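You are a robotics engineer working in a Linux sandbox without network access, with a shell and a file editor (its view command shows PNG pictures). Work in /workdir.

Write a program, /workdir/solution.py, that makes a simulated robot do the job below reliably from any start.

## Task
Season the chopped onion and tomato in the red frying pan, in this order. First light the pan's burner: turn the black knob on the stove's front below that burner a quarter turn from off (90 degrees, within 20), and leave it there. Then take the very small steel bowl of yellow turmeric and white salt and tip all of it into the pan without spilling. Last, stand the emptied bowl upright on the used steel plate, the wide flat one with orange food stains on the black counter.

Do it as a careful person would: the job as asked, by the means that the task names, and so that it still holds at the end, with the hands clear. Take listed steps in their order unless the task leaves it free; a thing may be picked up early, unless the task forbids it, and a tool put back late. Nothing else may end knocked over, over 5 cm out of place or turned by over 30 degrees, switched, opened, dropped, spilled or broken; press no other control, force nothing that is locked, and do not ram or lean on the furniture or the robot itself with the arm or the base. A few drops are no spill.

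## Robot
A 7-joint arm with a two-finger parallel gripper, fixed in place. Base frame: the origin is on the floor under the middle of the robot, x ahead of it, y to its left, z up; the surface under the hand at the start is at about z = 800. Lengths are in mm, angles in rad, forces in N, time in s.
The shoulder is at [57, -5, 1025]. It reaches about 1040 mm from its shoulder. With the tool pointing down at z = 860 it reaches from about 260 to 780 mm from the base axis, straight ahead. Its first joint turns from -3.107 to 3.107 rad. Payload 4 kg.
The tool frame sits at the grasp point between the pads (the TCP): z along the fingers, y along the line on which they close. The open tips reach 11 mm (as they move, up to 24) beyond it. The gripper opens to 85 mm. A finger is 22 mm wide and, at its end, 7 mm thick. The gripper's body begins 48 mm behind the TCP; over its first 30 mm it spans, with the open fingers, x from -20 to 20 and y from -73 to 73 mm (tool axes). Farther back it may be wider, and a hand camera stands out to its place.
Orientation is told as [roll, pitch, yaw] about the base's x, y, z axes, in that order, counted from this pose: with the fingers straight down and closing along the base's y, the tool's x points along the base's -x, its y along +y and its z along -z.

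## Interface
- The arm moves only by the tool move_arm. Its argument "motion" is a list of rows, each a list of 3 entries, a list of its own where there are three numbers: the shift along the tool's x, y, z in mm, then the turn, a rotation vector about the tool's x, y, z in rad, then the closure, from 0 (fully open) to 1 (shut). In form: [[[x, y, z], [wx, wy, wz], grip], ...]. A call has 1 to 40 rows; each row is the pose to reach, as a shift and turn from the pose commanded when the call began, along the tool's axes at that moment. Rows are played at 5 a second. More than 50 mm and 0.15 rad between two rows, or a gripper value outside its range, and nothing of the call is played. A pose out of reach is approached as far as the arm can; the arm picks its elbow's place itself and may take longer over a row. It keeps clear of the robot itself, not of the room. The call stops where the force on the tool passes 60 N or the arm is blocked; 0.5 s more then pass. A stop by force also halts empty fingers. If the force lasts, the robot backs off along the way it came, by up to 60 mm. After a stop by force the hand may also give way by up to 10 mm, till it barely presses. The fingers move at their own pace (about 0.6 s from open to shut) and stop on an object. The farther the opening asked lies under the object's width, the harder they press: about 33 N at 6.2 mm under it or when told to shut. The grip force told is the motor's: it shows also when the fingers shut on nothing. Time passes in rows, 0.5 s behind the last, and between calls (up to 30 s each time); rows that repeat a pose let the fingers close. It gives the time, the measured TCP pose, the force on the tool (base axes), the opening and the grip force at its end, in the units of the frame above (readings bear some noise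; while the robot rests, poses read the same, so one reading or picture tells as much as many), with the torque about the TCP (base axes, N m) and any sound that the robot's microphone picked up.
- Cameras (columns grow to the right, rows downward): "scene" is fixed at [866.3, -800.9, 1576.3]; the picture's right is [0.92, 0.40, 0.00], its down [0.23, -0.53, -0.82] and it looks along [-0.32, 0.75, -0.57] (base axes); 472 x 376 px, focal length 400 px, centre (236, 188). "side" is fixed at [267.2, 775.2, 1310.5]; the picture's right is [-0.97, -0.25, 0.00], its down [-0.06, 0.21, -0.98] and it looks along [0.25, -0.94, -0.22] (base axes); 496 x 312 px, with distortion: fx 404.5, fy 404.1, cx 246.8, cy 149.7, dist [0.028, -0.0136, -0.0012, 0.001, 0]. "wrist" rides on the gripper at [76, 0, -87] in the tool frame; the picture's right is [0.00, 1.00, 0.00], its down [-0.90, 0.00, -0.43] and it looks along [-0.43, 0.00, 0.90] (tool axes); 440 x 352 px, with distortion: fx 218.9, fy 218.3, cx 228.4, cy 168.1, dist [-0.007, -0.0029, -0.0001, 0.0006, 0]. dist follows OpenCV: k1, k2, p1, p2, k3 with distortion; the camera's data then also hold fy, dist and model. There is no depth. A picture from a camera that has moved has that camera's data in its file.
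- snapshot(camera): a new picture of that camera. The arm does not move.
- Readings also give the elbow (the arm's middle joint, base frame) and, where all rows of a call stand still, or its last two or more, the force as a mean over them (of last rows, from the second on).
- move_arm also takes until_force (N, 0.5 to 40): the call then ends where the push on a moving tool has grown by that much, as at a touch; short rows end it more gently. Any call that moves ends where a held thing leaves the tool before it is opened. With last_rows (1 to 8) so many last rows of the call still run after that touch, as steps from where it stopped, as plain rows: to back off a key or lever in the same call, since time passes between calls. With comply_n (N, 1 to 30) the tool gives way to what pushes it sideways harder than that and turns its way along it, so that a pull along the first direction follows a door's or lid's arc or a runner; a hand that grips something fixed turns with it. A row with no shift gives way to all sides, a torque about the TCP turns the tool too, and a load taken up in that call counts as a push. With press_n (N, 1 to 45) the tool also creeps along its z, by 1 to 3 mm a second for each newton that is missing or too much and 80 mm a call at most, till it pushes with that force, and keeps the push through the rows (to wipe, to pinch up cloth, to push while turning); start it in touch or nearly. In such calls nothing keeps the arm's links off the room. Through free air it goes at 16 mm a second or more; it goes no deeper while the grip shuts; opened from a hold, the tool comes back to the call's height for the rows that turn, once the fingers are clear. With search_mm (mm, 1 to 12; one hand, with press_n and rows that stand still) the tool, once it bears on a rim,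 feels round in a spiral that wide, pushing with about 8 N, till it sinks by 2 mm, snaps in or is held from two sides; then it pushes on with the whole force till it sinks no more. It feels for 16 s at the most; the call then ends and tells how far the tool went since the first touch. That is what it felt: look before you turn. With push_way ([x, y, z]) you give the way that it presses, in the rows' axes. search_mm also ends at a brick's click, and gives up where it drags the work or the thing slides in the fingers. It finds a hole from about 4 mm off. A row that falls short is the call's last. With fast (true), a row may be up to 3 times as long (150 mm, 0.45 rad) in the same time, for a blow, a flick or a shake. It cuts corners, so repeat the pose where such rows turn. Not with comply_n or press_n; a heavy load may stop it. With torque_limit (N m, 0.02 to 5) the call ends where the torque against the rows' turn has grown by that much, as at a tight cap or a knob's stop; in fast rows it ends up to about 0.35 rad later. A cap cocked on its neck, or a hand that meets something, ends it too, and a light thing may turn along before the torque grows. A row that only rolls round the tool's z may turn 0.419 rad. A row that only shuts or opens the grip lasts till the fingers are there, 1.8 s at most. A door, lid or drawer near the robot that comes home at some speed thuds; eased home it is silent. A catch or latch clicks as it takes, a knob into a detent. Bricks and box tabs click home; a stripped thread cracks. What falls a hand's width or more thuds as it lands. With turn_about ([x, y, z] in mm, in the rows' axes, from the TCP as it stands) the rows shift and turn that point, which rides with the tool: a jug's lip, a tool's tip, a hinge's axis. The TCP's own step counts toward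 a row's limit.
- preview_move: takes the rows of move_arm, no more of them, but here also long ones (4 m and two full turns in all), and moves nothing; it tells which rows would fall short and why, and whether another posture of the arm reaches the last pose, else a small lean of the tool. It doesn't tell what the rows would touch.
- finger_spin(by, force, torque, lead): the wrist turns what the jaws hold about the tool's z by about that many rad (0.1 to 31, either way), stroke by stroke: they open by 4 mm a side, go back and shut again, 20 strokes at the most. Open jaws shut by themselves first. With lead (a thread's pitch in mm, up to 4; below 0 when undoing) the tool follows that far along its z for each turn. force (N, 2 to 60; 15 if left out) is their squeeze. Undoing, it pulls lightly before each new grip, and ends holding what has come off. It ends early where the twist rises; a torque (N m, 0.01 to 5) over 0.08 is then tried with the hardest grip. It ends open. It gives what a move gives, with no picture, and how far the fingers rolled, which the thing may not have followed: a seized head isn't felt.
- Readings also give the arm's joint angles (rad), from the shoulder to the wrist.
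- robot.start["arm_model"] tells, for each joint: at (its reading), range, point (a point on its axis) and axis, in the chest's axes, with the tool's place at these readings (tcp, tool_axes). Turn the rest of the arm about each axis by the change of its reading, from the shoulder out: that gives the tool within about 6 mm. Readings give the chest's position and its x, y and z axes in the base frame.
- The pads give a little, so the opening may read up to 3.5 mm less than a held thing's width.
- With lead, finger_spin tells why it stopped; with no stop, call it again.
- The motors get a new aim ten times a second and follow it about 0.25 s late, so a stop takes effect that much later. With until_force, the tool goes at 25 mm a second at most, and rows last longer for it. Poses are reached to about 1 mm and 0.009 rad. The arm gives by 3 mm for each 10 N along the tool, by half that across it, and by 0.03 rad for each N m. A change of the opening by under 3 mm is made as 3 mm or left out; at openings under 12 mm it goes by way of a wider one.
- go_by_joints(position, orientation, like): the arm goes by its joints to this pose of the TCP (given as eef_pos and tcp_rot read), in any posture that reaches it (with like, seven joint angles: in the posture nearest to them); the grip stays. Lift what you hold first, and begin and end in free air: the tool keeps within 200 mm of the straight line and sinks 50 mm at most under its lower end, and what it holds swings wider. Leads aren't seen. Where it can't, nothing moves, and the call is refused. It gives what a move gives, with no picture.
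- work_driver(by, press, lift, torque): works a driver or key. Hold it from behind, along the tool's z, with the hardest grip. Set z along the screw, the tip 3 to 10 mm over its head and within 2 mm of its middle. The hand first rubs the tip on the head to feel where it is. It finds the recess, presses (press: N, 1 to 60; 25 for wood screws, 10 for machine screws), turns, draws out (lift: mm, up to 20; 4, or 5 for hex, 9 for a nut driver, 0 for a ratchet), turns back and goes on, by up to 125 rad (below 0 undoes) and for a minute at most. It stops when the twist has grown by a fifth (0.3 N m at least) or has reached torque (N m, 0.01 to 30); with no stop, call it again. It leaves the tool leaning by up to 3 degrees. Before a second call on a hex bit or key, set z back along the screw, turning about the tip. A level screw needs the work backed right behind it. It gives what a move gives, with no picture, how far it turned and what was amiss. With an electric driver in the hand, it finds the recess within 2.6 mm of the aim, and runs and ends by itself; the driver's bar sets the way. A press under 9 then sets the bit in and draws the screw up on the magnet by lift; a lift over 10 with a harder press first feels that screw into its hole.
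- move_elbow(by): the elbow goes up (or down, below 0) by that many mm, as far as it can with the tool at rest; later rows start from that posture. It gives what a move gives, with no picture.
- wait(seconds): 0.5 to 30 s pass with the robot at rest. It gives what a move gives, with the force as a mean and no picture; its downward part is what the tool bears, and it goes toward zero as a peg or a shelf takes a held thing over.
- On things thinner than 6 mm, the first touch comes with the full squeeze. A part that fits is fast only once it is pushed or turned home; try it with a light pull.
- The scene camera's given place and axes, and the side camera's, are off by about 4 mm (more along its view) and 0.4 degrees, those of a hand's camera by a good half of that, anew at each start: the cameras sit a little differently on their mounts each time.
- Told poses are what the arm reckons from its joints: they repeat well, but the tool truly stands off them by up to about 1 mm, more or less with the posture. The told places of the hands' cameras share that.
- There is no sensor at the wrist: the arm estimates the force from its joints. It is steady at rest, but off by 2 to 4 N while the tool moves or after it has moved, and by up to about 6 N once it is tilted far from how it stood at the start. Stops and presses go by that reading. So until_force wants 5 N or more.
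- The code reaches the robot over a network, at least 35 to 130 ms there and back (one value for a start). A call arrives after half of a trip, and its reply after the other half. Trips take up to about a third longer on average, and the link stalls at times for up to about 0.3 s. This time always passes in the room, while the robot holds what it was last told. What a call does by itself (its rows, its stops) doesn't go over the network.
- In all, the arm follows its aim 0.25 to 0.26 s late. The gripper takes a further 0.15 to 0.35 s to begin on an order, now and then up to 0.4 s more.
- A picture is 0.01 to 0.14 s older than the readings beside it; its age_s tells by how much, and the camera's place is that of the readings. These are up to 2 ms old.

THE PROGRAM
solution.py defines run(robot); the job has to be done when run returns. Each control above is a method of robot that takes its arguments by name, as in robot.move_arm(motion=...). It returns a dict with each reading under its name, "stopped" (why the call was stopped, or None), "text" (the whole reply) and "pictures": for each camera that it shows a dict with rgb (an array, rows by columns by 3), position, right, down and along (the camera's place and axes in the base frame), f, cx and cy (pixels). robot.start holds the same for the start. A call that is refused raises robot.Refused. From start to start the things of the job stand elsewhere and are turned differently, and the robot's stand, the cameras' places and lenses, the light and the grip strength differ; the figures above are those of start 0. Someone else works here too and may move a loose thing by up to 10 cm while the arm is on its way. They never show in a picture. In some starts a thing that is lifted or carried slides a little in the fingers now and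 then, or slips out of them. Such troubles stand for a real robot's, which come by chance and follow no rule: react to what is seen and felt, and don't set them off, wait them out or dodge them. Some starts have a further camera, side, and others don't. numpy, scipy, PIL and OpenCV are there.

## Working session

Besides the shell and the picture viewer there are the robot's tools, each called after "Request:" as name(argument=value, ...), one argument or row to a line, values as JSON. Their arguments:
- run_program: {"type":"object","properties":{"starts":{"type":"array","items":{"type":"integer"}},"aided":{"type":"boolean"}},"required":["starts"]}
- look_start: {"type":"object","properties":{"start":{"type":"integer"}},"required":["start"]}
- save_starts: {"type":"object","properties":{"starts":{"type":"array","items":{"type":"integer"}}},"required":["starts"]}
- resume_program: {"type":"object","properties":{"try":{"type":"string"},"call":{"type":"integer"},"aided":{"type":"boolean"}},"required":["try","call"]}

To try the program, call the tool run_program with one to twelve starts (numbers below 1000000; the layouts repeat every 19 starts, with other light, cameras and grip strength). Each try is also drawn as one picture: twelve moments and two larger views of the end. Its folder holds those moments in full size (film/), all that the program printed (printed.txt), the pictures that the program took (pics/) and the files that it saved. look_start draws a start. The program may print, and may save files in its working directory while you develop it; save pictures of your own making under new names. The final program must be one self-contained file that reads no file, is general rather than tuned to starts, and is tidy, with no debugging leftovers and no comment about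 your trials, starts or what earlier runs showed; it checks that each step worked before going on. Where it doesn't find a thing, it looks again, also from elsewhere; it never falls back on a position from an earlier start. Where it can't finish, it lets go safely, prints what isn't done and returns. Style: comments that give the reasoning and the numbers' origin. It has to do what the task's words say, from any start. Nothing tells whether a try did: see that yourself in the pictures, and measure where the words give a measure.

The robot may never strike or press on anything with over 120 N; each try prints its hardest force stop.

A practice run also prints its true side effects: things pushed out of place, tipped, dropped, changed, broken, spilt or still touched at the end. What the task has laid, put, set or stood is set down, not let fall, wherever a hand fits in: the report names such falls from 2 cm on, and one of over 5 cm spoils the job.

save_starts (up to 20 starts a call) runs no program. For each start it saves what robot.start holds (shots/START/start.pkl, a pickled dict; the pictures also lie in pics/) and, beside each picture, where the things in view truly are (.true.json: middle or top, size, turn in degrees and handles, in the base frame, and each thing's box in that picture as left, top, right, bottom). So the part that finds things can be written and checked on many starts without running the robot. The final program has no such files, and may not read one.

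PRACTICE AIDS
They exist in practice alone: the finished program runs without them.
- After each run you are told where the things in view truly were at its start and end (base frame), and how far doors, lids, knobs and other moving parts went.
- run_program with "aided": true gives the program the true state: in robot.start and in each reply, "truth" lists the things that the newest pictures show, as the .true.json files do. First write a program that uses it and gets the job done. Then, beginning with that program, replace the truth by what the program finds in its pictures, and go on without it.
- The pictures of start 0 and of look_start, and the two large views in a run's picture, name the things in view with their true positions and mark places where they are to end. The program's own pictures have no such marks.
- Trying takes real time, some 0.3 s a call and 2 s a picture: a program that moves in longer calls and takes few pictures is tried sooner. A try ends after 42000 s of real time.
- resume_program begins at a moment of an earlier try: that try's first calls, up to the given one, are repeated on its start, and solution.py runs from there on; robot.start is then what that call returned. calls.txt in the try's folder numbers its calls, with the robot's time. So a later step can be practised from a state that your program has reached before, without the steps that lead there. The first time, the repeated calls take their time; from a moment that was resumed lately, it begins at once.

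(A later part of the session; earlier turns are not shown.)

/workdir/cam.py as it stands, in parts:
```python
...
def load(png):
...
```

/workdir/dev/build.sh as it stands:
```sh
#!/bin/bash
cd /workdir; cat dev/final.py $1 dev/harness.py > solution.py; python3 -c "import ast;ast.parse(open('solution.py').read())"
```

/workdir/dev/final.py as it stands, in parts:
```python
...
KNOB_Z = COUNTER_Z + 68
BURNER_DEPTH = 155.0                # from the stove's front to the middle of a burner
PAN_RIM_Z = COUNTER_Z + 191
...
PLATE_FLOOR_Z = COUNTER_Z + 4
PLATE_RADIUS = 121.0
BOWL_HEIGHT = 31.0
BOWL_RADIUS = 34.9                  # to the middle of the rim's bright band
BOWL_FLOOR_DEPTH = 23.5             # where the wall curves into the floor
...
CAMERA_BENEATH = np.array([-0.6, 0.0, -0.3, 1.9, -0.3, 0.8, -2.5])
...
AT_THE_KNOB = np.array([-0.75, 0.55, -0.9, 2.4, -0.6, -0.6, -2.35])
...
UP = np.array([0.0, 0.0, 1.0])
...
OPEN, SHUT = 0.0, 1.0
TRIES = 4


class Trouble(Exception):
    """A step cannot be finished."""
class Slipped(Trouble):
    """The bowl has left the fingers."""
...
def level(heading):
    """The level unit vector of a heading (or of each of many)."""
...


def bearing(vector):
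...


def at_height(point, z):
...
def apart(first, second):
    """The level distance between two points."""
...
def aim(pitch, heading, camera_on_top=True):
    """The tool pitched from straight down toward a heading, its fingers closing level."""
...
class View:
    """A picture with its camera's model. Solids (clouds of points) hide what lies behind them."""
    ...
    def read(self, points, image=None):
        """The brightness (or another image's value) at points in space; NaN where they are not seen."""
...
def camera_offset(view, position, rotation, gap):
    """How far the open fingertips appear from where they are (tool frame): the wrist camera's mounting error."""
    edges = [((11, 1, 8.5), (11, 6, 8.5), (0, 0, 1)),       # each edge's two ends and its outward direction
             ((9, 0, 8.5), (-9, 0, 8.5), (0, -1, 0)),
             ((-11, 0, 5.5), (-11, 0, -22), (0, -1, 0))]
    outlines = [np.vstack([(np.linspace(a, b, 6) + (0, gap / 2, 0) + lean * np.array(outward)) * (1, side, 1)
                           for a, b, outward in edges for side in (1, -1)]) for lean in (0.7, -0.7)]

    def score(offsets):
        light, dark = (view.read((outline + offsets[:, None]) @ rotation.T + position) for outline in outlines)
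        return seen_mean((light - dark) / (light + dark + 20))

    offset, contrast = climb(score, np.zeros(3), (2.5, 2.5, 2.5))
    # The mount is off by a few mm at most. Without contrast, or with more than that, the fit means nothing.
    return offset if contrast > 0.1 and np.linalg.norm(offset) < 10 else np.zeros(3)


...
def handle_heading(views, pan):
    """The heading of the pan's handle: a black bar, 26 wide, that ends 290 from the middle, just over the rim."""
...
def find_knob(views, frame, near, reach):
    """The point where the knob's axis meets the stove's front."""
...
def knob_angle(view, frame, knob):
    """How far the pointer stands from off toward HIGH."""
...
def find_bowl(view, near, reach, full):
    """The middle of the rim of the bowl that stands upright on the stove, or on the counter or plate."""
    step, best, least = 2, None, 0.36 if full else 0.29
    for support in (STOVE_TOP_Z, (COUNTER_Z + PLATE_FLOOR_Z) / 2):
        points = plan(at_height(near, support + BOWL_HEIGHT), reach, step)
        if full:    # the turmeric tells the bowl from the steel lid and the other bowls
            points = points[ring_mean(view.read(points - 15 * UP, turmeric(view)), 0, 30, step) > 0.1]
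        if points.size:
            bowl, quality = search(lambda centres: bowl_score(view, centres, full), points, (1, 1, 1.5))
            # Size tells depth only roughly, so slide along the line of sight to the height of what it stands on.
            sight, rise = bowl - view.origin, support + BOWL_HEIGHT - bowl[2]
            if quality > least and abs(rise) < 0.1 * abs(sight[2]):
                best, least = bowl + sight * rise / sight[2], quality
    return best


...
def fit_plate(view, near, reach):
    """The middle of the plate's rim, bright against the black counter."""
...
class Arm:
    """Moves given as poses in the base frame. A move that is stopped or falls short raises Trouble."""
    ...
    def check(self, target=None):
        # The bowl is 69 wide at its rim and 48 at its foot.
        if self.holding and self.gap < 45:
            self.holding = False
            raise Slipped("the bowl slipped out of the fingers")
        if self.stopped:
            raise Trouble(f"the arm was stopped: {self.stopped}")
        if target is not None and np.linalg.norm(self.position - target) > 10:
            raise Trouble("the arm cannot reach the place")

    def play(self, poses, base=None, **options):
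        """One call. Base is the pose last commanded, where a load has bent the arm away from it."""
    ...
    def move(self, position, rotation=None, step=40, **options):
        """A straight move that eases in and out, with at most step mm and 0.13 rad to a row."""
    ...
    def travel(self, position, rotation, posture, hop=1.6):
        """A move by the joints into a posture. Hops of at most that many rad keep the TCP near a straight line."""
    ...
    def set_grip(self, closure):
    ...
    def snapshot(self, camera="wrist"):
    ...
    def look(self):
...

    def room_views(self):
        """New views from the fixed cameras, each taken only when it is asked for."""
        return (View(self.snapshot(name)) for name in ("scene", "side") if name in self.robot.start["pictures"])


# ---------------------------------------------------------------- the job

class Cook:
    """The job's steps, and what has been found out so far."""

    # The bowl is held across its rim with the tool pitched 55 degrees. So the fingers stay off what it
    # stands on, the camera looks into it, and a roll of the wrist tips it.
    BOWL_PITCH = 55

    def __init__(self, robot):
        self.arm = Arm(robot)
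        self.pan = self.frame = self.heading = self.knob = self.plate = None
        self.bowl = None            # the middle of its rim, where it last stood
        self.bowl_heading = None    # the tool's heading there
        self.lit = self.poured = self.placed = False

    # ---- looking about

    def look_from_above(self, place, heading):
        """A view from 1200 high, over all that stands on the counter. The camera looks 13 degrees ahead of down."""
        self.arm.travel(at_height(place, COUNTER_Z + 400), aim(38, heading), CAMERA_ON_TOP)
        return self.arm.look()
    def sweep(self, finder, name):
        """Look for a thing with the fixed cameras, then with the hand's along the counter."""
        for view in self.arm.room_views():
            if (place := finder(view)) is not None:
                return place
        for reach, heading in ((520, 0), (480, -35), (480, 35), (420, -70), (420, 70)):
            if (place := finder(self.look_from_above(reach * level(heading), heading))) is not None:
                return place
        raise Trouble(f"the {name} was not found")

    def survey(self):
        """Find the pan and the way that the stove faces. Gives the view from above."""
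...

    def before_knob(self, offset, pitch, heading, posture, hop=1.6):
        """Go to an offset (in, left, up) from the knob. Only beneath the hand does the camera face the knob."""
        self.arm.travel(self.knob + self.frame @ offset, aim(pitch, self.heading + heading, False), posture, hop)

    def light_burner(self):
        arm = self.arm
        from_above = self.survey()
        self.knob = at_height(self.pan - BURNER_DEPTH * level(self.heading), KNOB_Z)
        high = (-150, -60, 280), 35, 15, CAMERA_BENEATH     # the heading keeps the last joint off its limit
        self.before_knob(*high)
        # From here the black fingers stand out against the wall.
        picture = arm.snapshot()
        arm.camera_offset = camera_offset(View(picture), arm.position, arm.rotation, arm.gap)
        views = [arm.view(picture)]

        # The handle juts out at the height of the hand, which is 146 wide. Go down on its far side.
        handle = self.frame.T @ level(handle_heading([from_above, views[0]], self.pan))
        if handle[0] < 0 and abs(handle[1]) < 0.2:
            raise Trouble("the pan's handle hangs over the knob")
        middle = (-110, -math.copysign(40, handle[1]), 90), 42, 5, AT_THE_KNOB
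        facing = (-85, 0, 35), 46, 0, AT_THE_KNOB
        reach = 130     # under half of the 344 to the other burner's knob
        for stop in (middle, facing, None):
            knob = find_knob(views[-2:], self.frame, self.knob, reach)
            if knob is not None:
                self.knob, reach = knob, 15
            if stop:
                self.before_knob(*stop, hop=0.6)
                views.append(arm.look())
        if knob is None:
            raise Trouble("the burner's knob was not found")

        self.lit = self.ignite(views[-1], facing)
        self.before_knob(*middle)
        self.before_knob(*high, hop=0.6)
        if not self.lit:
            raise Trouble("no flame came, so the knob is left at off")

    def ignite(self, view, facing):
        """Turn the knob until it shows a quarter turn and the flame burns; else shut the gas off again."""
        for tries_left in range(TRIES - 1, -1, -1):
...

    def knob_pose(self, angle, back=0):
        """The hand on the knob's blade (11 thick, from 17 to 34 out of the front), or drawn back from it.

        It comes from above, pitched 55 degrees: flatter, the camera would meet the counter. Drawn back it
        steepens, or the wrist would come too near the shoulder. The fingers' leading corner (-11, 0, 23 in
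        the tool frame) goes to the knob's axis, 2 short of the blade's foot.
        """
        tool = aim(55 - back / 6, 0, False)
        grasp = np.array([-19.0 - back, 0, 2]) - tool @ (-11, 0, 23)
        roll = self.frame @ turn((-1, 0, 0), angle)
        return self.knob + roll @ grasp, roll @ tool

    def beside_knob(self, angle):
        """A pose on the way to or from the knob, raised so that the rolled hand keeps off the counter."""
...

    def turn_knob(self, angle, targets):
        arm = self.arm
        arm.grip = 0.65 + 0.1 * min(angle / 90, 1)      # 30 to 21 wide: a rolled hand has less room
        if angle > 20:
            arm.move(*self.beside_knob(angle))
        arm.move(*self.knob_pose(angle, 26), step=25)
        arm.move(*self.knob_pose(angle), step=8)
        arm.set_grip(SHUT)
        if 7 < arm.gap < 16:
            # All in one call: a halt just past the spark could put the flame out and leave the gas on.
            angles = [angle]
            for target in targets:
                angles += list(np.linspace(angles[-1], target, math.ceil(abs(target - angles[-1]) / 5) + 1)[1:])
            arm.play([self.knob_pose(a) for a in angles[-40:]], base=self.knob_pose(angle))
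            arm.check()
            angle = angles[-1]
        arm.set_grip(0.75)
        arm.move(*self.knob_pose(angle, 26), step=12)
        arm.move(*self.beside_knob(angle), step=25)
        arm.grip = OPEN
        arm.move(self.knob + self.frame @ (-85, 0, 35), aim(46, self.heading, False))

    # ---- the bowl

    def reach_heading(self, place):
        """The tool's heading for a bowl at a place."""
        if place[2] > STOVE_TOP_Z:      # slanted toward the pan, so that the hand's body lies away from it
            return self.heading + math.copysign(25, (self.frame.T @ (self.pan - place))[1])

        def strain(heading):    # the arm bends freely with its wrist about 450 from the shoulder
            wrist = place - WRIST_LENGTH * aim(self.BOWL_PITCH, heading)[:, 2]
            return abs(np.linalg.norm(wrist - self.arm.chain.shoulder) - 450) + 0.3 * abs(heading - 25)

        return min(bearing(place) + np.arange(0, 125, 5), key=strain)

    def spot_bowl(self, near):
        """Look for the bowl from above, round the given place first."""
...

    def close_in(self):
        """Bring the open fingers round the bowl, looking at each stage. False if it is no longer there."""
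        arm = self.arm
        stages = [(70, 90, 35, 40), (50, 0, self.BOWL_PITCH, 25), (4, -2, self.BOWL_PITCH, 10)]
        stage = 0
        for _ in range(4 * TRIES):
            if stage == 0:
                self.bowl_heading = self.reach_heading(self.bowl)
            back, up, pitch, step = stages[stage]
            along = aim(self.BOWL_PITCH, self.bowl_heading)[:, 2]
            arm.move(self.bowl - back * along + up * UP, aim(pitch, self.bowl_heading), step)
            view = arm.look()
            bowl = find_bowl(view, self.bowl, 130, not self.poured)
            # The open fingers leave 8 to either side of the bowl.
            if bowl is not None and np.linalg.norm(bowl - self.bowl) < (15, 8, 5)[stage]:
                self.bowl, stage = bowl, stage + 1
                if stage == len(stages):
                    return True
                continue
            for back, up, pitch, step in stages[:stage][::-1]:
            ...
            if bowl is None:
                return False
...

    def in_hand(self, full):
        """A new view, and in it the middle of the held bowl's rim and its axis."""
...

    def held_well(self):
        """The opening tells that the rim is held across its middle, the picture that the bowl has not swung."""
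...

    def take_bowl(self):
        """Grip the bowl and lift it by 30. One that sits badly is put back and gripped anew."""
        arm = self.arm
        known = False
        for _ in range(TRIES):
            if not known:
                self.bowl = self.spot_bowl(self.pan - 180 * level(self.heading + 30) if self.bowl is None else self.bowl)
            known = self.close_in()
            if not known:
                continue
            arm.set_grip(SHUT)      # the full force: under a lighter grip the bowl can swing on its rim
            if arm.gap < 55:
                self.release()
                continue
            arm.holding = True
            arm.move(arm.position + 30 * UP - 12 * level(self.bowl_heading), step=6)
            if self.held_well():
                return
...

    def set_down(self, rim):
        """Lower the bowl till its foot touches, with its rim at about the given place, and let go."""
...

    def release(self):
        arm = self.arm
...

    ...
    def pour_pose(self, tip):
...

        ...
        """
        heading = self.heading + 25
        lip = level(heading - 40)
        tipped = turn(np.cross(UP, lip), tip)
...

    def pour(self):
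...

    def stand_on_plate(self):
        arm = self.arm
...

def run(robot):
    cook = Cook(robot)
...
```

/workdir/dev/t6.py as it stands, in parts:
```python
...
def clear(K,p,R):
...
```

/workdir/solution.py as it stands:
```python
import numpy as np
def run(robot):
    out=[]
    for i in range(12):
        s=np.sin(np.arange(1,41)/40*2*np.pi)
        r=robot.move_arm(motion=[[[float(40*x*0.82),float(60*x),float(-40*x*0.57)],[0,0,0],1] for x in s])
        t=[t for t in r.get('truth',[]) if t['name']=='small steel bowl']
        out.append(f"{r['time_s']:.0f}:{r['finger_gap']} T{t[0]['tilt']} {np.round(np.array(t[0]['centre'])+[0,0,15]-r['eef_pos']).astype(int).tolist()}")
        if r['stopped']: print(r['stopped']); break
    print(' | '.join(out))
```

```bash
cd /workdir && python3 - <<'E'
s=open('dev/final.py').read()
def rep(a,b):
    global s
    assert s.count(a)==1,(s.count(a),a)
    s=s.replace(a,b)
def between(a,b,new):
    global s
    i=s.index(a); j=s.index(b,i); s=s[:i]+new+s[j:]
rep("np.linalg.norm(offset) < 10","np.linalg.norm(offset) < 12")
rep("0.36 if full else 0.29","0.36 if full else 0.31")
rep("TRIES = 4\n","TRIES = 5\n")
rep('''        # The bowl is 69 wide at its rim and 48 at its foot.
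        if self.holding and self.gap < 45:
            self.holding = False
            raise Slipped("the bowl slipped out of the fingers")
        if self.stopped:
            raise Trouble(f"the arm was stopped: {self.stopped}")
''','''        stopped = self.stopped
        if stopped and self.holding:    # a stop may halt the fingers, and only shut ones tell that they are empty
            self.set_grip(SHUT)
        if self.holding and self.gap < 45:      # the bowl is 69 wide at its rim and 48 at its foot
            self.holding = False
            raise Slipped("the bowl slipped out of the fingers")
        if stopped:
            raise Trouble(f"the arm was stopped: {stopped}")
''')
between("    def before_knob(","    def knob_pose(",'''    def before_knob(self, offset, pitch, heading, posture, hop=1.6):
        """Go to an offset (in, left, up) from the knob. Only beneath the hand does the camera face the knob."""
        self.arm.travel(self.knob + self.frame @ offset, aim(pitch, self.heading + heading, False), posture, hop)

    def light_burner(self):
        arm = self.arm
        from_above = self.survey()
        self.knob = at_height(self.pan - BURNER_DEPTH * level(self.heading), KNOB_Z)
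        high = (-150, -60, 280), 35, 15, CAMERA_BENEATH     # the heading keeps the last joint off its limit
        self.before_knob(*high)
        # From here the black fingers stand out against the wall.
        picture = arm.snapshot()
        arm.camera_offset = camera_offset(View(picture), arm.position, arm.rotation, arm.gap)
        views = [arm.view(picture)]

        # The handle juts out at the height of the hand, which is 146 wide. Go down on its far side.
        handle = self.frame.T @ level(handle_heading([from_above, views[0]], self.pan))
        if handle[0] < 0 and abs(handle[1]) < 0.2:
            raise Trouble("the pan's handle hangs over the knob")
        middle = (-110, -math.copysign(40, handle[1]), 90), 42, 5, AT_THE_KNOB
        reach = 130     # under half of the 344 to the other burner's knob
        for stop in (middle, (*self.FACING_KNOB, 0, AT_THE_KNOB), None):
            knob = find_knob(views[-2:], self.frame, self.knob, reach)
            if knob is not None:
                self.knob, reach = knob, 15
            if stop:
                self.before_knob(*stop, hop=0.6)
                views.append(arm.look())

        self.lit = knob is not None and self.ignite(views[-1])
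        self.before_knob(*middle)
        self.before_knob(*high, hop=0.6)
        if not self.lit:
            raise Trouble("the burner's knob was not found" if knob is None else "the burner would not light")

    def ignite(self, view):
        """Turn the knob until it shows a quarter turn and the flame burns; failing that, shut the gas off."""
        for tries_left in (3, 2, 1, 0):
            angle = knob_angle(view, self.frame, self.knob)
            if angle is None:
                raise Trouble("the knob's pointer is not to be seen")
            burning = flame_seen(view, self.pan)
            if burning and abs(angle - 90) < 15:    # the task allows 20, and the reading is good to 3
                return True
            if angle < 10 and (knob := find_knob([view], self.frame, self.knob, 15)) is not None:
                self.knob = knob
            # The spark comes only on the way up from off.
            targets = [0] if not tries_left else [self.QUARTER_TURN] if burning else [0, self.QUARTER_TURN]
            self.turn_knob(min(angle, self.QUARTER_TURN), targets)
            view = self.arm.look()
        return False

''')
between("    def turn_knob(","    # ---- the bowl",'''    def turn_knob(self, angle, targets):
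        """Take the blade at its present angle, turn it to each target, let go and face the knob again."""
        arm = self.arm
        arm.grip = 0.65 + 0.1 * angle / 90      # 30 to 21 wide: a rolled hand has less room
        if angle > 20:
            arm.move(*self.beside_knob(angle))
        arm.move(*self.knob_pose(angle, 26), step=25)
        arm.move(*self.knob_pose(angle), step=8)
        arm.set_grip(SHUT)
        if 7 < arm.gap < 16:
            # All in one call: a halt just past the spark could put the flame out and leave the gas on.
            angles = [angle]
            for target in targets:
                angles += list(np.linspace(angles[-1], target, math.ceil(abs(target - angles[-1]) / 5) + 1)[1:])
            arm.play([self.knob_pose(a) for a in angles], base=self.knob_pose(angle))
            # A stop may have cut the turn short, so let go at the angle that was truly reached.
            angle = min(angles, key=lambda a: np.linalg.norm(self.knob_pose(a)[1] - arm.rotation))
        arm.set_grip(0.75)
        arm.move(*self.knob_pose(angle, 26), step=12)
        arm.move(*self.beside_knob(angle), step=25)
        offset, pitch = self.FACING_KNOB
        arm.move(self.knob + self.frame @ offset, aim(pitch, self.heading, False))
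        arm.set_grip(OPEN)

''')
rep('''    BOWL_PITCH = 55

''','''    BOWL_PITCH = 55
    # Rolled 3 degrees short of level, the hand's lower link is still clear of the counter.
    QUARTER_TURN = 87
    # The offset and pitch from which the camera sees both the knob's pointer and the flame.
    FACING_KNOB = (-85, 0, 35), 46

''')
between("    def close_in(","    def in_hand(",'''    def before_bowl(self, back, up, pitch, step):
        along = aim(self.BOWL_PITCH, self.bowl_heading)[:, 2]
        self.arm.move(self.bowl - back * along + up * UP, aim(pitch, self.bowl_heading), step)

    def close_in(self):
        """Bring the open fingers round the bowl in stages. Look at each, and follow the bowl if it has moved."""
        stages = [(70, 90, 35, 40), (50, 0, self.BOWL_PITCH, 25), (4, -2, self.BOWL_PITCH, 10)]
        # The open fingers leave 8 to either side, and a bowl that they shut on off its middle tilts.
        leeway = [15, 8, 2]
        stage = 0
        for _ in range(3 * TRIES):
            if stage == 0:
                self.bowl_heading = self.reach_heading(self.bowl)
            self.before_bowl(*stages[stage])
            bowl = find_bowl(self.arm.look(), self.bowl, 130, not self.poured)
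            if bowl is None or apart(bowl, self.bowl) > leeway[0]:
                while stage > 0:    # back out the way that is known to be free
                    stage -= 1
                    self.before_bowl(*stages[stage])
            elif apart(bowl, self.bowl) < leeway[stage]:
                stage += 1
            if bowl is None:
                raise Trouble("the bowl is no longer where it stood")
            self.bowl = bowl
            if stage == len(stages):
                return
        raise Trouble("the bowl does not stay in its place")

''')
between("    def held_well(","    def set_down(",'''    def take_bowl(self):
        """Grip the bowl, lift it by 30 and see that it sits well."""
        arm = self.arm
        self.bowl = self.spot_bowl(self.pan - 180 * level(self.heading) if self.bowl is None else self.bowl)
        self.close_in()
        arm.set_grip(SHUT)      # the full force: under a lighter grip the bowl can swing on its rim
        if arm.gap < 55:
            self.release()
            raise Trouble("the fingers missed the bowl")
        arm.holding = True
        arm.move(arm.position + 30 * UP - 12 * level(self.bowl_heading), step=6)
        # The opening tells that the rim is held across its middle, the picture that it has not swung by 30 degrees.
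        _, (centre, normal) = self.in_hand(not self.poured)
        if arm.gap < 63 or np.linalg.norm(centre - arm.position) > 18 or normal[2] < 0.85:
            raise Trouble("the bowl sits badly in the fingers")

''')
between("    def stand_on_plate(","def run(robot)",'''    def over_plate(self):
        """Come down over the plate in stages. Look at each, and follow the plate if it has moved."""
        arm = self.arm
        if apart(arm.position, self.pan) < 230:     # back over the pan's rim before going down
            height = max(arm.position[2], PAN_RIM_Z + 60)
            arm.move(at_height(self.pan - 230 * level(self.heading + self.SLANT), height), step=25)
        if (plate := arm.from_the_room(find_plate)) is not None:
            self.plate = plate
        stages = [(60, 190), (20, 100)]     # back and up from the plate's floor
        stage = 0
        for _ in range(2 * TRIES):
            floor = at_height(self.plate, PLATE_FLOOR_Z)
            heading = self.reach_heading(floor + BOWL_HEIGHT * UP)
            back, up = stages[stage]
            arm.move(floor - back * level(heading) + up * UP, aim(self.BOWL_PITCH, heading), step=25)
            plate = fit_plate(arm.look(), self.plate, 130)
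            if plate is None and (plate := arm.from_the_room(find_plate)) is None:
                raise Trouble("the plate is no longer to be seen")
            stage = stage + 1 if apart(plate, self.plate) < 30 else 0
            self.plate = plate
            if stage == len(stages):
                return heading
        raise Trouble("the plate does not stay in its place")

    def stands_on_plate(self):
        view = self.arm.look()
        bowl, plate = find_bowl(view, self.bowl, 100, False), fit_plate(view, self.plate, 130)
        # The plate's flat floor has a radius of 95, the bowl's foot one of 24.
        return bowl is not None and apart(bowl, self.plate if plate is None else plate) < 65

    def put_on_plate(self):
        arm = self.arm
        self.bowl_heading = self.over_plate()
        self.bowl = at_height(self.plate, PLATE_FLOOR_Z + BOWL_HEIGHT)
        self.set_down()
        seen_close_by = self.stands_on_plate()
        arm.move(arm.position + 100 * UP, aim(40, self.bowl_heading))
        self.placed = seen_close_by or self.stands_on_plate()
        if not self.placed:
            raise Trouble("the bowl is not seen standing on the plate")

    # ---- the steps in their order

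    def season(self):
        """Take, pour and place. After trouble let go safely, look anew and go on with what is left to do."""
        arm = self.arm
        self.plate = self.sweep(find_plate, "used plate")
        for _ in range(TRIES):
            try:
                self.take_bowl()
                if not self.poured:
                    self.pour()
                return self.put_on_plate()
            except Trouble as trouble:
                print(f"Trouble: {trouble}.")
                if isinstance(trouble, Slipped):
                    self.bowl = arm.position
                self.withdraw()
                arm.grip = OPEN
                arm.move(at_height(arm.position, max(arm.position[2], CLEAR_Z)))
        raise Trouble("no tries are left")

    def withdraw(self):
        """After trouble: put a held bowl back where it stood, loosen the hand and draw it clear."""
        arm = self.arm
        if not arm.holding:
            arm.set_grip(min(arm.grip, 0.75))
            arm.move(arm.position - 30 * arm.rotation[:, 2] + 10 * UP, step=12)
            return
        if apart(arm.position, self.bowl) > 30:
            height = max(arm.position[2], CLEAR_Z)
            arm.move(at_height(arm.position, height), step=20)
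            arm.move(arm.position, aim(self.BOWL_PITCH, bearing(arm.rotation[:, 2])), step=20)
            arm.move(at_height(self.bowl, height), aim(self.BOWL_PITCH, self.bowl_heading), step=20)
        self.set_down()


''')
between("    def set_down(","    def release(",'''    def set_down(self):
        """Lower the bowl onto its place till its foot touches, and let go."""
        arm = self.arm
        over = self.bowl - 3 * level(self.bowl_heading)
        arm.move(over + 14 * UP, step=12)
        # The force reading drifts by up to 4 N, so a touch is 6 N, and one that comes early is felt for again.
        for _ in range(3):
            heights = np.arange(arm.position[2] - 2, over[2] - 14, -2.0)
            arm.play([(at_height(over, z), arm.rotation) for z in heights], until_force=6)
            if arm.position[2] < over[2] + 6:
                break
        self.release()

''')
between("    def room_views(","# ---------------------------------------------------------------- the job",'''    def from_the_room(self, finder):
        """What a finder makes of a new picture from a fixed camera; None if neither camera shows the thing."""
        for camera in ("scene", "side"):
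            if camera in self.robot.start["pictures"] and (place := finder(View(self.snapshot(camera)))) is not None:
                return place
        return None


''')
rep('''        for view in self.arm.room_views():
            if (place := finder(view)) is not None:
                return place
''','''        if (place := self.arm.from_the_room(finder)) is not None:
            return place
''')
rep("math.copysign(25, (self.frame.T","math.copysign(self.SLANT, (self.frame.T")
rep("        heading = self.heading + 25\n","        heading = self.heading + self.SLANT\n")
rep('''    # Rolled 3 degrees short''','''    # On the stove the tool is slanted by this much, which swings the hand's body away from the pan's handle.
    SLANT = 25
    # Rolled 3 degrees short''')
rep("BOWL_HEIGHT = 31.0\n","CLEAR_Z = PAN_RIM_Z + 100           # a hand at this height carries the bowl over the pan and its handle\nBOWL_HEIGHT = 31.0\n")
open('dev/final.py','w').write(s)
E
cat > dev/mkfault.py <<'E'
import pickle,sys,json
sc=dict(a.split('=') for a in sys.argv[1:])
tab={str([round(x) for x in pickle.load(open(f'/workdir/shots/{k}/start.pkl','rb'))['eef_pos']]):v for k,v in sc.items()}
assert len(tab)==len(sc)
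open('/workdir/dev/fault.py','w').write('\n_SC='+repr(tab)+'\n'+open('/workdir/dev/fault_body.py').read())
E
cat > dev/fault_body.py <<'E'
_plain=run
def run(robot):
    global flame_seen
    key=min(_SC,key=lambda k:np.linalg.norm(np.array(eval(k))-robot.start['eef_pos'])); sc=_SC[key]; print('scenario',sc); once=set()
    def first(n):
        if n in once: return False
        once.add(n); return True
    def drop(arm):
        arm.set_grip(0.0); arm.set_grip(SHUT); arm.check()
    def after(cls,name,fn):
        f=getattr(cls,name)
        def g(s,*a,**k):
            r=f(s,*a,**k); x=fn(s,r,*a); return r if x is None else x
        setattr(cls,name,g)
    if sc=='liftslip': after(Arm,'move',lambda s,r,*a: drop(s) if s.holding and first(1) else None)
    if sc=='plateslip': after(Arm,'move',lambda s,r,*a: drop(s) if s.holding and s.position[2]<915 and first(1) else None)
    if sc=='counterslip': after(Arm,'from_the_room',lambda s,r,*a: drop(s) if s.holding and first(1) else None)
    if sc=='bowlstale':
        after(Cook,'spot_bowl',lambda s,r,*a: r+(-20,-90,0))
        def shift(s,r,back,*a):
            if back==4 and first(1): s.bowl=s.bowl+(-12,-20,0)
        after(Cook,'before_bowl',shift)
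    if sc=='platestale':
        after(Arm,'from_the_room',lambda s,r,*a: r+(0,98,0) if s.holding and first(1) else None)
        def off(s,r,*a):
            if first(2): s.true=s.plate; s.plate=s.plate+(30,-70,0)
        after(Cook,'over_plate',off)
    if sc in('relight','noflame'):
        real=flame_seen; n=[0]
        def flame_seen(v,p):
            n[0]+=1; r=real(v,p); print('flame',r,end='; '); return r and sc=='relight' and n[0]>2
    if sc=='knobmiss':
        f=Cook.turn_knob
        def g(s,a,t):
            if first(1): s.knob=s.knob+(-22,0,0); f(s,a,t); s.knob=s.knob+(19,2,0)
            elif first(2): f(s,a,[70])
            else: f(s,a,t)
        Cook.turn_knob=g
    if sc=='noroom': Arm.from_the_room=lambda s,f: None
    if sc in('bowlright','bowlleft'):
        def mv(s,r,*a):
            if first(1):
                s.bowl=s.bowl+((0,-95,0) if sc=='bowlright' else (-8,25,0)); s.arm.move(s.bowl+30*UP,step=15); raise Trouble('moved by the test')
        after(Cook,'take_bowl',mv)
    _plain(robot)
E
cd dev && python3 mkfault.py 14=liftslip 15=plateslip 16=counterslip 17=bowlstale 18=platestale 19=relight 20=noflame 21=knobmiss 22=noroom 23=bowlright 24=bowlleft 25=none && ./build.sh dev/fault.py && python3 -m pyflakes final.py; awk 'length>120' final.py
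```

```text
python3.13: No module named pyflakes
```

Request:
run_program(
  starts=[14,15,16,17,18,19,20,21,22,23,24,25],
  aided=true,
)

```text
start 14: the program ran to its end; ended at 152 s after 73 calls; force stops 0; side effects: something was spilt; picture: runs/028_start14/film.png
truly, at the start (base frame, mm): left burner knob middle [607.0, 50.0, 868.0], turned to 0.0 degrees (shut 0.0, open 180.0); small steel bowl middle [671.0, -66.0, 933.0], turned -90.0 degrees; red frying pan middle [699.0, 96.0, 978.0], turned 155.0 degrees; used steel plate middle [303.0, -252.0, 811.0], turned -78.0 degrees
truly, at the end (base frame, mm): left burner knob middle [607.0, 50.0, 868.0], turned to 86.7 degrees (shut 0.0, open 180.0); small steel bowl middle [302.0, -251.0, 819.0], turned -66.0 degrees; red frying pan middle [699.0, 96.0, 978.0], turned 155.0 degrees; used steel plate middle [303.0, -252.0, 811.0], turned -78.0 degrees; serving spoon middle [520.0, -200.0, 811.0], turned 86.0 degrees; right burner knob middle [607.0, -294.0, 868.0], turned to 0.0 degrees (shut 0.0, open 180.0); sponge middle [510.0, -500.0, 816.0]; wooden spatula middle [350.0, 121.0, 804.0], turned -90.0 degrees
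truly, parts that move: left burner knob turns from 0 (shut) to 180 (open) degrees: 0 at the start, 0 to 86.7 on the way, 86.7 at the end; right burner knob turns from 0 (shut) to 180 (open) degrees: 0 at the start, 0 to 0 on the way, 0 at the end
scenario liftslip
Trouble: the bowl slipped out of the fingers.
Done: lighting the burner.
Done: tipping the spices into the pan.
Done: standing the bowl on the plate.

start 15: the program ran to its end; ended at 166 s after 78 calls; force stops 0; side effects: none; picture: runs/028_start15/film.png
truly, at the start (base frame, mm): left burner knob middle [607.0, -50.0, 868.0], turned to 0.0 degrees (shut 0.0, open 180.0); small steel bowl middle [671.0, -166.0, 933.0], turned -90.0 degrees; red frying pan middle [699.0, -4.0, 978.0], turned 155.0 degrees; used steel plate middle [306.0, -378.0, 811.0], turned -17.0 degrees; wooden spatula middle [350.0, 21.0, 804.0], turned -90.0 degrees
truly, at the end (base frame, mm): left burner knob middle [607.0, -50.0, 868.0], turned to 87.1 degrees (shut 0.0, open 180.0); small steel bowl middle [306.0, -377.0, 819.0], turned -86.0 degrees; red frying pan middle [699.0, -4.0, 978.0], turned 155.0 degrees; used steel plate middle [306.0, -378.0, 811.0], turned -17.0 degrees; serving spoon middle [520.0, -300.0, 811.0], turned 86.0 degrees; right burner knob middle [607.0, -394.0, 868.0], turned to 0.0 degrees (shut 0.0, open 180.0); sponge middle [510.0, -600.0, 816.0]; wooden spatula middle [350.0, 21.0, 804.0], turned -90.0 degrees
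truly, parts that move: left burner knob turns from 0 (shut) to 180 (open) degrees: 0 at the start, 0 to 87.1 on the way, 87.1 at the end; right burner knob turns from 0 (shut) to 180 (open) degrees: 0 at the start, 0 to 0 on the way, 0 at the end
scenario plateslip
Trouble: the bowl slipped out of the fingers.
Done: lighting the burner.
Done: tipping the spices into the pan.
Done: standing the bowl on the plate.

start 16: the program ran to its end; ended at 251 s after 97 calls; force stops 0; side effects: spice cup tipped; spice cup was dropped, not set down; picture: runs/028_start16/film.png
truly, at the start (base frame, mm): left burner knob middle [607.0, 50.0, 868.0], turned to 0.0 degrees (shut 0.0, open 180.0); small steel bowl middle [671.0, -66.0, 933.0], turned -90.0 degrees; red frying pan middle [699.0, 96.0, 978.0], turned 155.0 degrees; used steel plate middle [318.0, -188.0, 811.0], turned 91.0 degrees
truly, at the end (base frame, mm): left burner knob middle [607.0, 50.0, 868.0], turned to 87.5 degrees (shut 0.0, open 180.0); small steel bowl middle [589.0, -190.0, 834.0], turned -118.0 degrees; red frying pan middle [699.0, 96.0, 978.0], turned 155.0 degrees; used steel plate middle [318.0, -188.0, 811.0], turned 91.0 degrees; steel pot lid middle [774.0, -307.0, 1074.0], turned -90.0 degrees; right burner knob middle [607.0, -294.0, 868.0], turned to 0.0 degrees (shut 0.0, open 180.0); black cooking pot middle [774.0, -307.0, 1002.0], turned -20.0 degrees; serving spoon middle [523.0, -200.0, 811.0], turned 86.0 degrees; pan support middle [776.0, -290.0, 932.0], turned -90.0 degrees; sponge middle [510.0, -500.0, 816.0]; pan support middle [776.0, 54.0, 932.0], turned -90.0 degrees
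truly, parts that move: left burner knob turns from 0 (shut) to 180 (open) degrees: 0 at the start, 0 to 87.5 on the way, 87.5 at the end; right burner knob turns from 0 (shut) to 180 (open) degrees: 0 at the start, 0 to 0 on the way, 0 at the end
scenario counterslip
Trouble: the bowl slipped out of the fingers.
Trouble: the bowl is no longer where it stood.
Trouble: the bowl is no longer where it stood.
Trouble: the bowl is no longer where it stood.
Trouble: the bowl is no longer where it stood.
Stopping: no tries are left.
Done: lighting the burner.
Done: tipping the spices into the pan.
NOT done: standing the bowl on the plate.

start 17: the program ran to its end; ended at 131 s after 67 calls; force stops 0; side effects: none; picture: runs/028_start17/film.png
truly, at the start (base frame, mm): left burner knob middle [657.0, 0.0, 868.0], turned to 0.0 degrees (shut 0.0, open 180.0); small steel bowl middle [721.0, -116.0, 933.0], turned -90.0 degrees; red frying pan middle [749.0, 46.0, 978.0], turned 155.0 degrees; used steel plate middle [355.0, -257.0, 811.0], turned 92.0 degrees; wooden spatula middle [400.0, 71.0, 804.0], turned -90.0 degrees
truly, at the end (base frame, mm): left burner knob middle [657.0, 0.0, 868.0], turned to 87.0 degrees (shut 0.0, open 180.0); small steel bowl middle [356.0, -257.0, 819.0], turned -71.0 degrees; red frying pan middle [749.0, 46.0, 978.0], turned 155.0 degrees; used steel plate middle [355.0, -257.0, 811.0], turned 92.0 degrees; serving spoon middle [570.0, -250.0, 811.0], turned 86.0 degrees; right burner knob middle [657.0, -344.0, 868.0], turned to 0.0 degrees (shut 0.0, open 180.0); sponge middle [560.0, -550.0, 816.0]; wooden spatula middle [400.0, 71.0, 804.0], turned -90.0 degrees
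truly, parts that move: left burner knob turns from 0 (shut) to 180 (open) degrees: 0 at the start, 0 to 87 on the way, 87 at the end; right burner knob turns from 0 (shut) to 180 (open) degrees: 0 at the start, 0 to 0 on the way, 0 at the end
scenario bowlstale
Done: lighting the burner.
Done: tipping the spices into the pan.
Done: standing the bowl on the plate.

start 18: the program ran to its end; ended at 182 s after 89 calls; force stops 0; side effects: none; picture: runs/028_start18/film.png
truly, at the start (base frame, mm): left burner knob middle [607.0, 50.0, 868.0], turned to 0.0 degrees (shut 0.0, open 180.0); small steel bowl middle [671.0, -66.0, 933.0], turned -90.0 degrees; red frying pan middle [699.0, 96.0, 978.0], turned 155.0 degrees; used steel plate middle [304.0, -270.0, 811.0], turned 7.0 degrees
truly, at the end (base frame, mm): left burner knob middle [607.0, 50.0, 868.0], turned to 87.0 degrees (shut 0.0, open 180.0); small steel bowl middle [308.0, -263.0, 819.0], turned -55.0 degrees; red frying pan middle [699.0, 96.0, 978.0], turned 155.0 degrees; used steel plate middle [306.0, -269.0, 811.0], turned 9.0 degrees; serving spoon middle [520.0, -200.0, 811.0], turned 86.0 degrees; sponge middle [510.0, -500.0, 816.0]; right burner knob middle [607.0, -294.0, 868.0], turned to 0.0 degrees (shut 0.0, open 180.0)
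truly, parts that move: left burner knob turns from 0 (shut) to 180 (open) degrees: 0 at the start, 0 to 87 on the way, 87 at the end; right burner knob turns from 0 (shut) to 180 (open) degrees: 0 at the start, 0 to 0 on the way, 0 at the end
scenario platestale
Trouble: the bowl is not seen standing on the plate.
Done: lighting the burner.
Done: tipping the spices into the pan.
Done: standing the bowl on the plate.

start 19: the program ran to its end; ended at 150 s after 69 calls; force stops 0; side effects: none; picture: runs/028_start19/film.png
truly, at the start (base frame, mm): left burner knob middle [657.0, 0.0, 868.0], turned to 0.0 degrees (shut 0.0, open 180.0); small steel bowl middle [721.0, -116.0, 933.0], turned -90.0 degrees; red frying pan middle [749.0, 46.0, 978.0], turned 155.0 degrees; used steel plate middle [365.0, -252.0, 811.0], turned 77.0 degrees
truly, at the end (base frame, mm): left burner knob middle [657.0, 0.0, 868.0], turned to 86.4 degrees (shut 0.0, open 180.0); small steel bowl middle [366.0, -253.0, 819.0], turned -70.0 degrees; red frying pan middle [749.0, 46.0, 978.0], turned 155.0 degrees; used steel plate middle [365.0, -252.0, 811.0], turned 77.0 degrees; serving spoon middle [570.0, -250.0, 811.0], turned 86.0 degrees; right burner knob middle [657.0, -344.0, 868.0], turned to 0.0 degrees (shut 0.0, open 180.0); sponge middle [560.0, -550.0, 816.0]; wooden spatula middle [400.0, 71.0, 804.0], turned -90.0 degrees
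truly, parts that move: left burner knob turns from 0 (shut) to 180 (open) degrees: 0 at the start, 0 to 86.9 on the way, 86.4 at the end; right burner knob turns from 0 (shut) to 180 (open) degrees: 0 at the start, 0 to 0 on the way, 0 at the end
scenario relight
flame False; flame True; flame True; Done: lighting the burner.
Done: tipping the spices into the pan.
Done: standing the bowl on the plate.

start 20: the program ran to its end; ended at 129 s after 60 calls; force stops 0; side effects: none; picture: runs/028_start20/film.png
truly, at the start (base frame, mm): left burner knob middle [657.0, -50.0, 868.0], turned to 0.0 degrees (shut 0.0, open 180.0); small steel bowl middle [721.0, -166.0, 933.0], turned -90.0 degrees; red frying pan middle [749.0, -4.0, 978.0], turned 155.0 degrees; used steel plate middle [380.0, -486.0, 811.0], turned 179.0 degrees
truly, at the end (base frame, mm): left burner knob middle [657.0, -50.0, 868.0], turned to 0.4 degrees (shut 0.0, open 180.0); small steel bowl middle [721.0, -166.0, 933.0], turned -90.0 degrees; red frying pan middle [749.0, -4.0, 978.0], turned 155.0 degrees; used steel plate middle [380.0, -486.0, 811.0], turned 179.0 degrees; serving spoon middle [570.0, -300.0, 811.0], turned 86.0 degrees; wooden spatula middle [400.0, 21.0, 804.0], turned -90.0 degrees; pan support middle [826.0, -46.0, 932.0], turned -90.0 degrees; right burner knob middle [657.0, -394.0, 868.0], turned to 0.0 degrees (shut 0.0, open 180.0); steel pot lid middle [824.0, -407.0, 1074.0], turned -90.0 degrees
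truly, parts that move: left burner knob turns from 0 (shut) to 180 (open) degrees: 0 at the start, 0 to 87 on the way, 0.4 at the end; right burner knob turns from 0 (shut) to 180 (open) degrees: 0 at the start, 0 to 0 on the way, 0 at the end
scenario noflame
flame False; flame True; flame True; flame True; Stopping: the burner would not light.
NOT done: lighting the burner.
NOT done: tipping the spices into the pan.
NOT done: standing the bowl on the plate.

start 21: the program ran to its end; ended at 147 s after 77 calls; force stops 0; side effects: none; picture: runs/028_start21/film.png
truly, at the start (base frame, mm): left burner knob middle [657.0, 0.0, 868.0], turned to 0.0 degrees (shut 0.0, open 180.0); small steel bowl middle [721.0, -116.0, 933.0], turned -90.0 degrees; red frying pan middle [749.0, 46.0, 978.0], turned 155.0 degrees; used steel plate middle [361.0, -266.0, 811.0], turned 171.0 degrees
truly, at the end (base frame, mm): left burner knob middle [657.0, 0.0, 868.0], turned to 86.4 degrees (shut 0.0, open 180.0); small steel bowl middle [362.0, -266.0, 819.0], turned -73.0 degrees; red frying pan middle [749.0, 46.0, 978.0], turned 155.0 degrees; used steel plate middle [361.0, -266.0, 811.0], turned 171.0 degrees; serving spoon middle [570.0, -250.0, 811.0], turned 86.0 degrees; right burner knob middle [657.0, -344.0, 868.0], turned to 0.0 degrees (shut 0.0, open 180.0); sponge middle [560.0, -550.0, 816.0]; wooden spatula middle [400.0, 71.0, 804.0], turned -90.0 degrees
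truly, parts that move: left burner knob turns from 0 (shut) to 180 (open) degrees: 0 at the start, 0 to 86.4 on the way, 86.4 at the end; right burner knob turns from 0 (shut) to 180 (open) degrees: 0 at the start, 0 to 0 on the way, 0 at the end
scenario knobmiss
Done: lighting the burner.
Done: tipping the spices into the pan.
Done: standing the bowl on the plate.

start 22: the program ran to its end; ended at 133 s after 60 calls; force stops 0; side effects: none; picture: runs/028_start22/film.png
truly, at the start (base frame, mm): left burner knob middle [657.0, 0.0, 868.0], turned to 0.0 degrees (shut 0.0, open 180.0); small steel bowl middle [721.0, -116.0, 933.0], turned -90.0 degrees; red frying pan middle [749.0, 46.0, 978.0], turned 155.0 degrees; used steel plate middle [364.0, -396.0, 811.0], turned 86.0 degrees; wooden spatula middle [400.0, 71.0, 804.0], turned -90.0 degrees
truly, at the end (base frame, mm): left burner knob middle [657.0, 0.0, 868.0], turned to 87.3 degrees (shut 0.0, open 180.0); small steel bowl middle [363.0, -400.0, 819.0], turned -104.0 degrees; red frying pan middle [749.0, 46.0, 978.0], turned 155.0 degrees; used steel plate middle [364.0, -396.0, 811.0], turned 86.0 degrees; sponge middle [560.0, -550.0, 816.0]; right burner knob middle [657.0, -344.0, 868.0], turned to 0.0 degrees (shut 0.0, open 180.0); serving spoon middle [570.0, -250.0, 811.0], turned 86.0 degrees
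truly, parts that move: left burner knob turns from 0 (shut) to 180 (open) degrees: 0 at the start, 0 to 87.3 on the way, 87.3 at the end; right burner knob turns from 0 (shut) to 180 (open) degrees: 0 at the start, 0 to 0 on the way, 0 at the end
scenario noroom
Done: lighting the burner.
Done: tipping the spices into the pan.
Done: standing the bowl on the plate.

start 23: the program ran to its end; ended at 151 s after 74 calls; force stops 0; side effects: none; picture: runs/028_start23/film.png
truly, at the start (base frame, mm): left burner knob middle [607.0, 0.0, 868.0], turned to 0.0 degrees (shut 0.0, open 180.0); small steel bowl middle [671.0, -116.0, 933.0], turned -90.0 degrees; red frying pan middle [699.0, 46.0, 978.0], turned 155.0 degrees; used steel plate middle [328.0, -334.0, 811.0], turned 173.0 degrees
truly, at the end (base frame, mm): left burner knob middle [607.0, 0.0, 868.0], turned to 87.0 degrees (shut 0.0, open 180.0); small steel bowl middle [328.0, -334.0, 819.0], turned -85.0 degrees; red frying pan middle [699.0, 46.0, 978.0], turned 155.0 degrees; used steel plate middle [328.0, -334.0, 811.0], turned 173.0 degrees; serving spoon middle [520.0, -250.0, 811.0], turned 86.0 degrees; sponge middle [510.0, -550.0, 816.0]; right burner knob middle [607.0, -344.0, 868.0], turned to 0.0 degrees (shut 0.0, open 180.0)
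truly, parts that move: left burner knob turns from 0 (shut) to 180 (open) degrees: 0 at the start, 0 to 87 on the way, 87 at the end; right burner knob turns from 0 (shut) to 180 (open) degrees: 0 at the start, 0 to 0 on the way, 0 at the end
scenario bowlright
Trouble: moved by the test.
Done: lighting the burner.
Done: tipping the spices into the pan.
Done: standing the bowl on the plate.

start 24: the program ran to its end; ended at 155 s after 74 calls; force stops 0; side effects: none; picture: runs/028_start24/film.png
truly, at the start (base frame, mm): left burner knob middle [607.0, 0.0, 868.0], turned to 0.0 degrees (shut 0.0, open 180.0); small steel bowl middle [671.0, -116.0, 933.0], turned -90.0 degrees; red frying pan middle [699.0, 46.0, 978.0], turned 155.0 degrees; used steel plate middle [301.0, -378.0, 811.0], turned -171.0 degrees
truly, at the end (base frame, mm): left burner knob middle [607.0, 0.0, 868.0], turned to 86.8 degrees (shut 0.0, open 180.0); small steel bowl middle [295.0, -376.0, 819.0], turned -109.0 degrees; red frying pan middle [699.0, 46.0, 978.0], turned 155.0 degrees; used steel plate middle [301.0, -378.0, 811.0], turned -171.0 degrees; sponge middle [510.0, -550.0, 816.0]; right burner knob middle [607.0, -344.0, 868.0], turned to 0.0 degrees (shut 0.0, open 180.0); serving spoon middle [520.0, -250.0, 811.0], turned 86.0 degrees
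truly, parts that move: left burner knob turns from 0 (shut) to 180 (open) degrees: 0 at the start, 0 to 86.8 on the way, 86.8 at the end; right burner knob turns from 0 (shut) to 180 (open) degrees: 0 at the start, 0 to 0 on the way, 0 at the end
scenario bowlleft
Trouble: moved by the test.
Done: lighting the burner.
Done: tipping the spices into the pan.
Done: standing the bowl on the plate.

start 25: the program ran to its end; ended at 124 s after 57 calls; force stops 0; side effects: none; picture: runs/028_start25/film.png
truly, at the start (base frame, mm): left burner knob middle [607.0, 0.0, 868.0], turned to 0.0 degrees (shut 0.0, open 180.0); small steel bowl middle [671.0, -116.0, 933.0], turned -90.0 degrees; red frying pan middle [699.0, 46.0, 978.0], turned 155.0 degrees; used steel plate middle [304.0, -342.0, 811.0], turned 103.0 degrees
truly, at the end (base frame, mm): left burner knob middle [607.0, 0.0, 868.0], turned to 86.6 degrees (shut 0.0, open 180.0); small steel bowl middle [301.0, -351.0, 819.0], turned -85.0 degrees; red frying pan middle [699.0, 46.0, 978.0], turned 155.0 degrees; used steel plate middle [304.0, -342.0, 811.0], turned 103.0 degrees; sponge middle [510.0, -550.0, 816.0]; serving spoon middle [520.0, -250.0, 811.0], turned 86.0 degrees; right burner knob middle [607.0, -344.0, 868.0], turned to 0.0 degrees (shut 0.0, open 180.0)
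truly, parts that move: left burner knob turns from 0 (shut) to 180 (open) degrees: 0 at the start, 0 to 86.6 on the way, 86.6 at the end; right burner knob turns from 0 (shut) to 180 (open) degrees: 0 at the start, 0 to 0 on the way, 0 at the end
scenario none
Done: lighting the burner.
Done: tipping the spices into the pan.
Done: standing the bowl on the plate.
```

```bash
cd /workdir && cp dev/final.py dev/old/final_v3.py && python3 dev/summ.py 028 | cut -c1-260; cat > dev/u5.py <<'E'
from load import *
import pickle
ims=[]
for d,lo,hi in (('028_start14',30,48),('028_start16',47,62)):
    L=pickle.load(open(f'/workdir/runs/{d}/log.pkl','rb')); k=[e for e in L if e[6]=='wrist' and lo<=e[7]<=hi]
    print([(e[7],e[0].split('/')[-2]) for e in k])
    k=k[-4:] if d.endswith('14') else k[:4]
    ims.append(np.hstack([bgr(e) for e in k]+[bgr(k[0])*0]*(4-len(k))))
cv2.imwrite('/workdir/v/a.png',np.vstack(ims))
E
cd dev && python3 u5.py
```

```text
028_start14 ez 1183.0 |q| [2.   1.19 1.17 2.44 2.46 1.75 2.51] F 8.6 gap [68.9, 0.0, 20.9, 68.9] ['set_down@834'] []
028_start15 ez 1131.0 |q| [2.31 1.33 1.94 2.45 2.16 1.76 2.59] F 5.5 gap [68.9, 67.6, 0.0, 20.8, 68.0, 67.6] ['set_down@834'] []
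028_start16 ez 1184.0 |q| [1.63 1.19 1.39 2.45 2.45 1.74 2.5 ] F 5.7 gap [68.8, 68.0, 67.6, 66.9, 0.0, 20.9] [] ["48['heard: thud']"]
028_start17 ez 1182.0 |q| [1.63 1.19 0.82 2.31 2.35 1.76 2.55] F 4.8 gap [68.7] ['set_down@835'] []
028_start18 ez 1143.0 |q| [2.11 1.3  1.98 2.45 2.46 1.74 2.51] F 11.7 gap [68.8, 67.2] ['set_down@834', 'set_down@837'] []
028_start19 ez 1182.0 |q| [1.89 1.19 0.96 2.31 2.3  1.76 2.4 ] F 7.5 gap [68.6] ['set_down@835'] []
028_start20 ez 1182.0 |q| [0.95 1.19 0.84 2.3  1.11 1.78 2.55] F 11.8 gap [] [] ["49['heard: click']"]
028_start21 ez 1183.0 |q| [1.98 1.19 1.02 2.38 2.29 1.76 2.44] F 12.0 gap [68.6] ['set_down@836'] []
028_start22 ez 1184.0 |q| [2.07 1.19 0.95 2.3  2.3  1.76 2.38] F 10.2 gap [68.3] ['set_down@835'] []
028_start23 ez 1179.0 |q| [1.79 1.2  0.97 2.46 2.34 1.75 2.5 ] F 5.0 gap [68.9, 68.3] ['set_down@952', 'set_down@835'] []
028_start24 ez 1179.0 |q| [2.14 1.2  1.02 2.46 2.32 1.77 2.5 ] F 8.0 gap [68.8, 68.8, 68.5, 67.7, 67.3, 65.9, 65.5] ['set_down@950', 'set_down@836'] []
028_start25 ez 1181.0 |q| [2.12 1.19 1.07 2.47 2.35 1.76 2.52] F 3.6 gap [68.4, 68.0, 67.1, 66.4, 65.6] ['set_down@838'] []
[(30, 'look_from_above'), (32, 'close_in'), (34, 'close_in'), (36, 'close_in'), (45, 'look_from_above'), (47, 'close_in')]
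[(54, 'look_from_above'), (56, 'close_in'), (58, 'close_in')]
```

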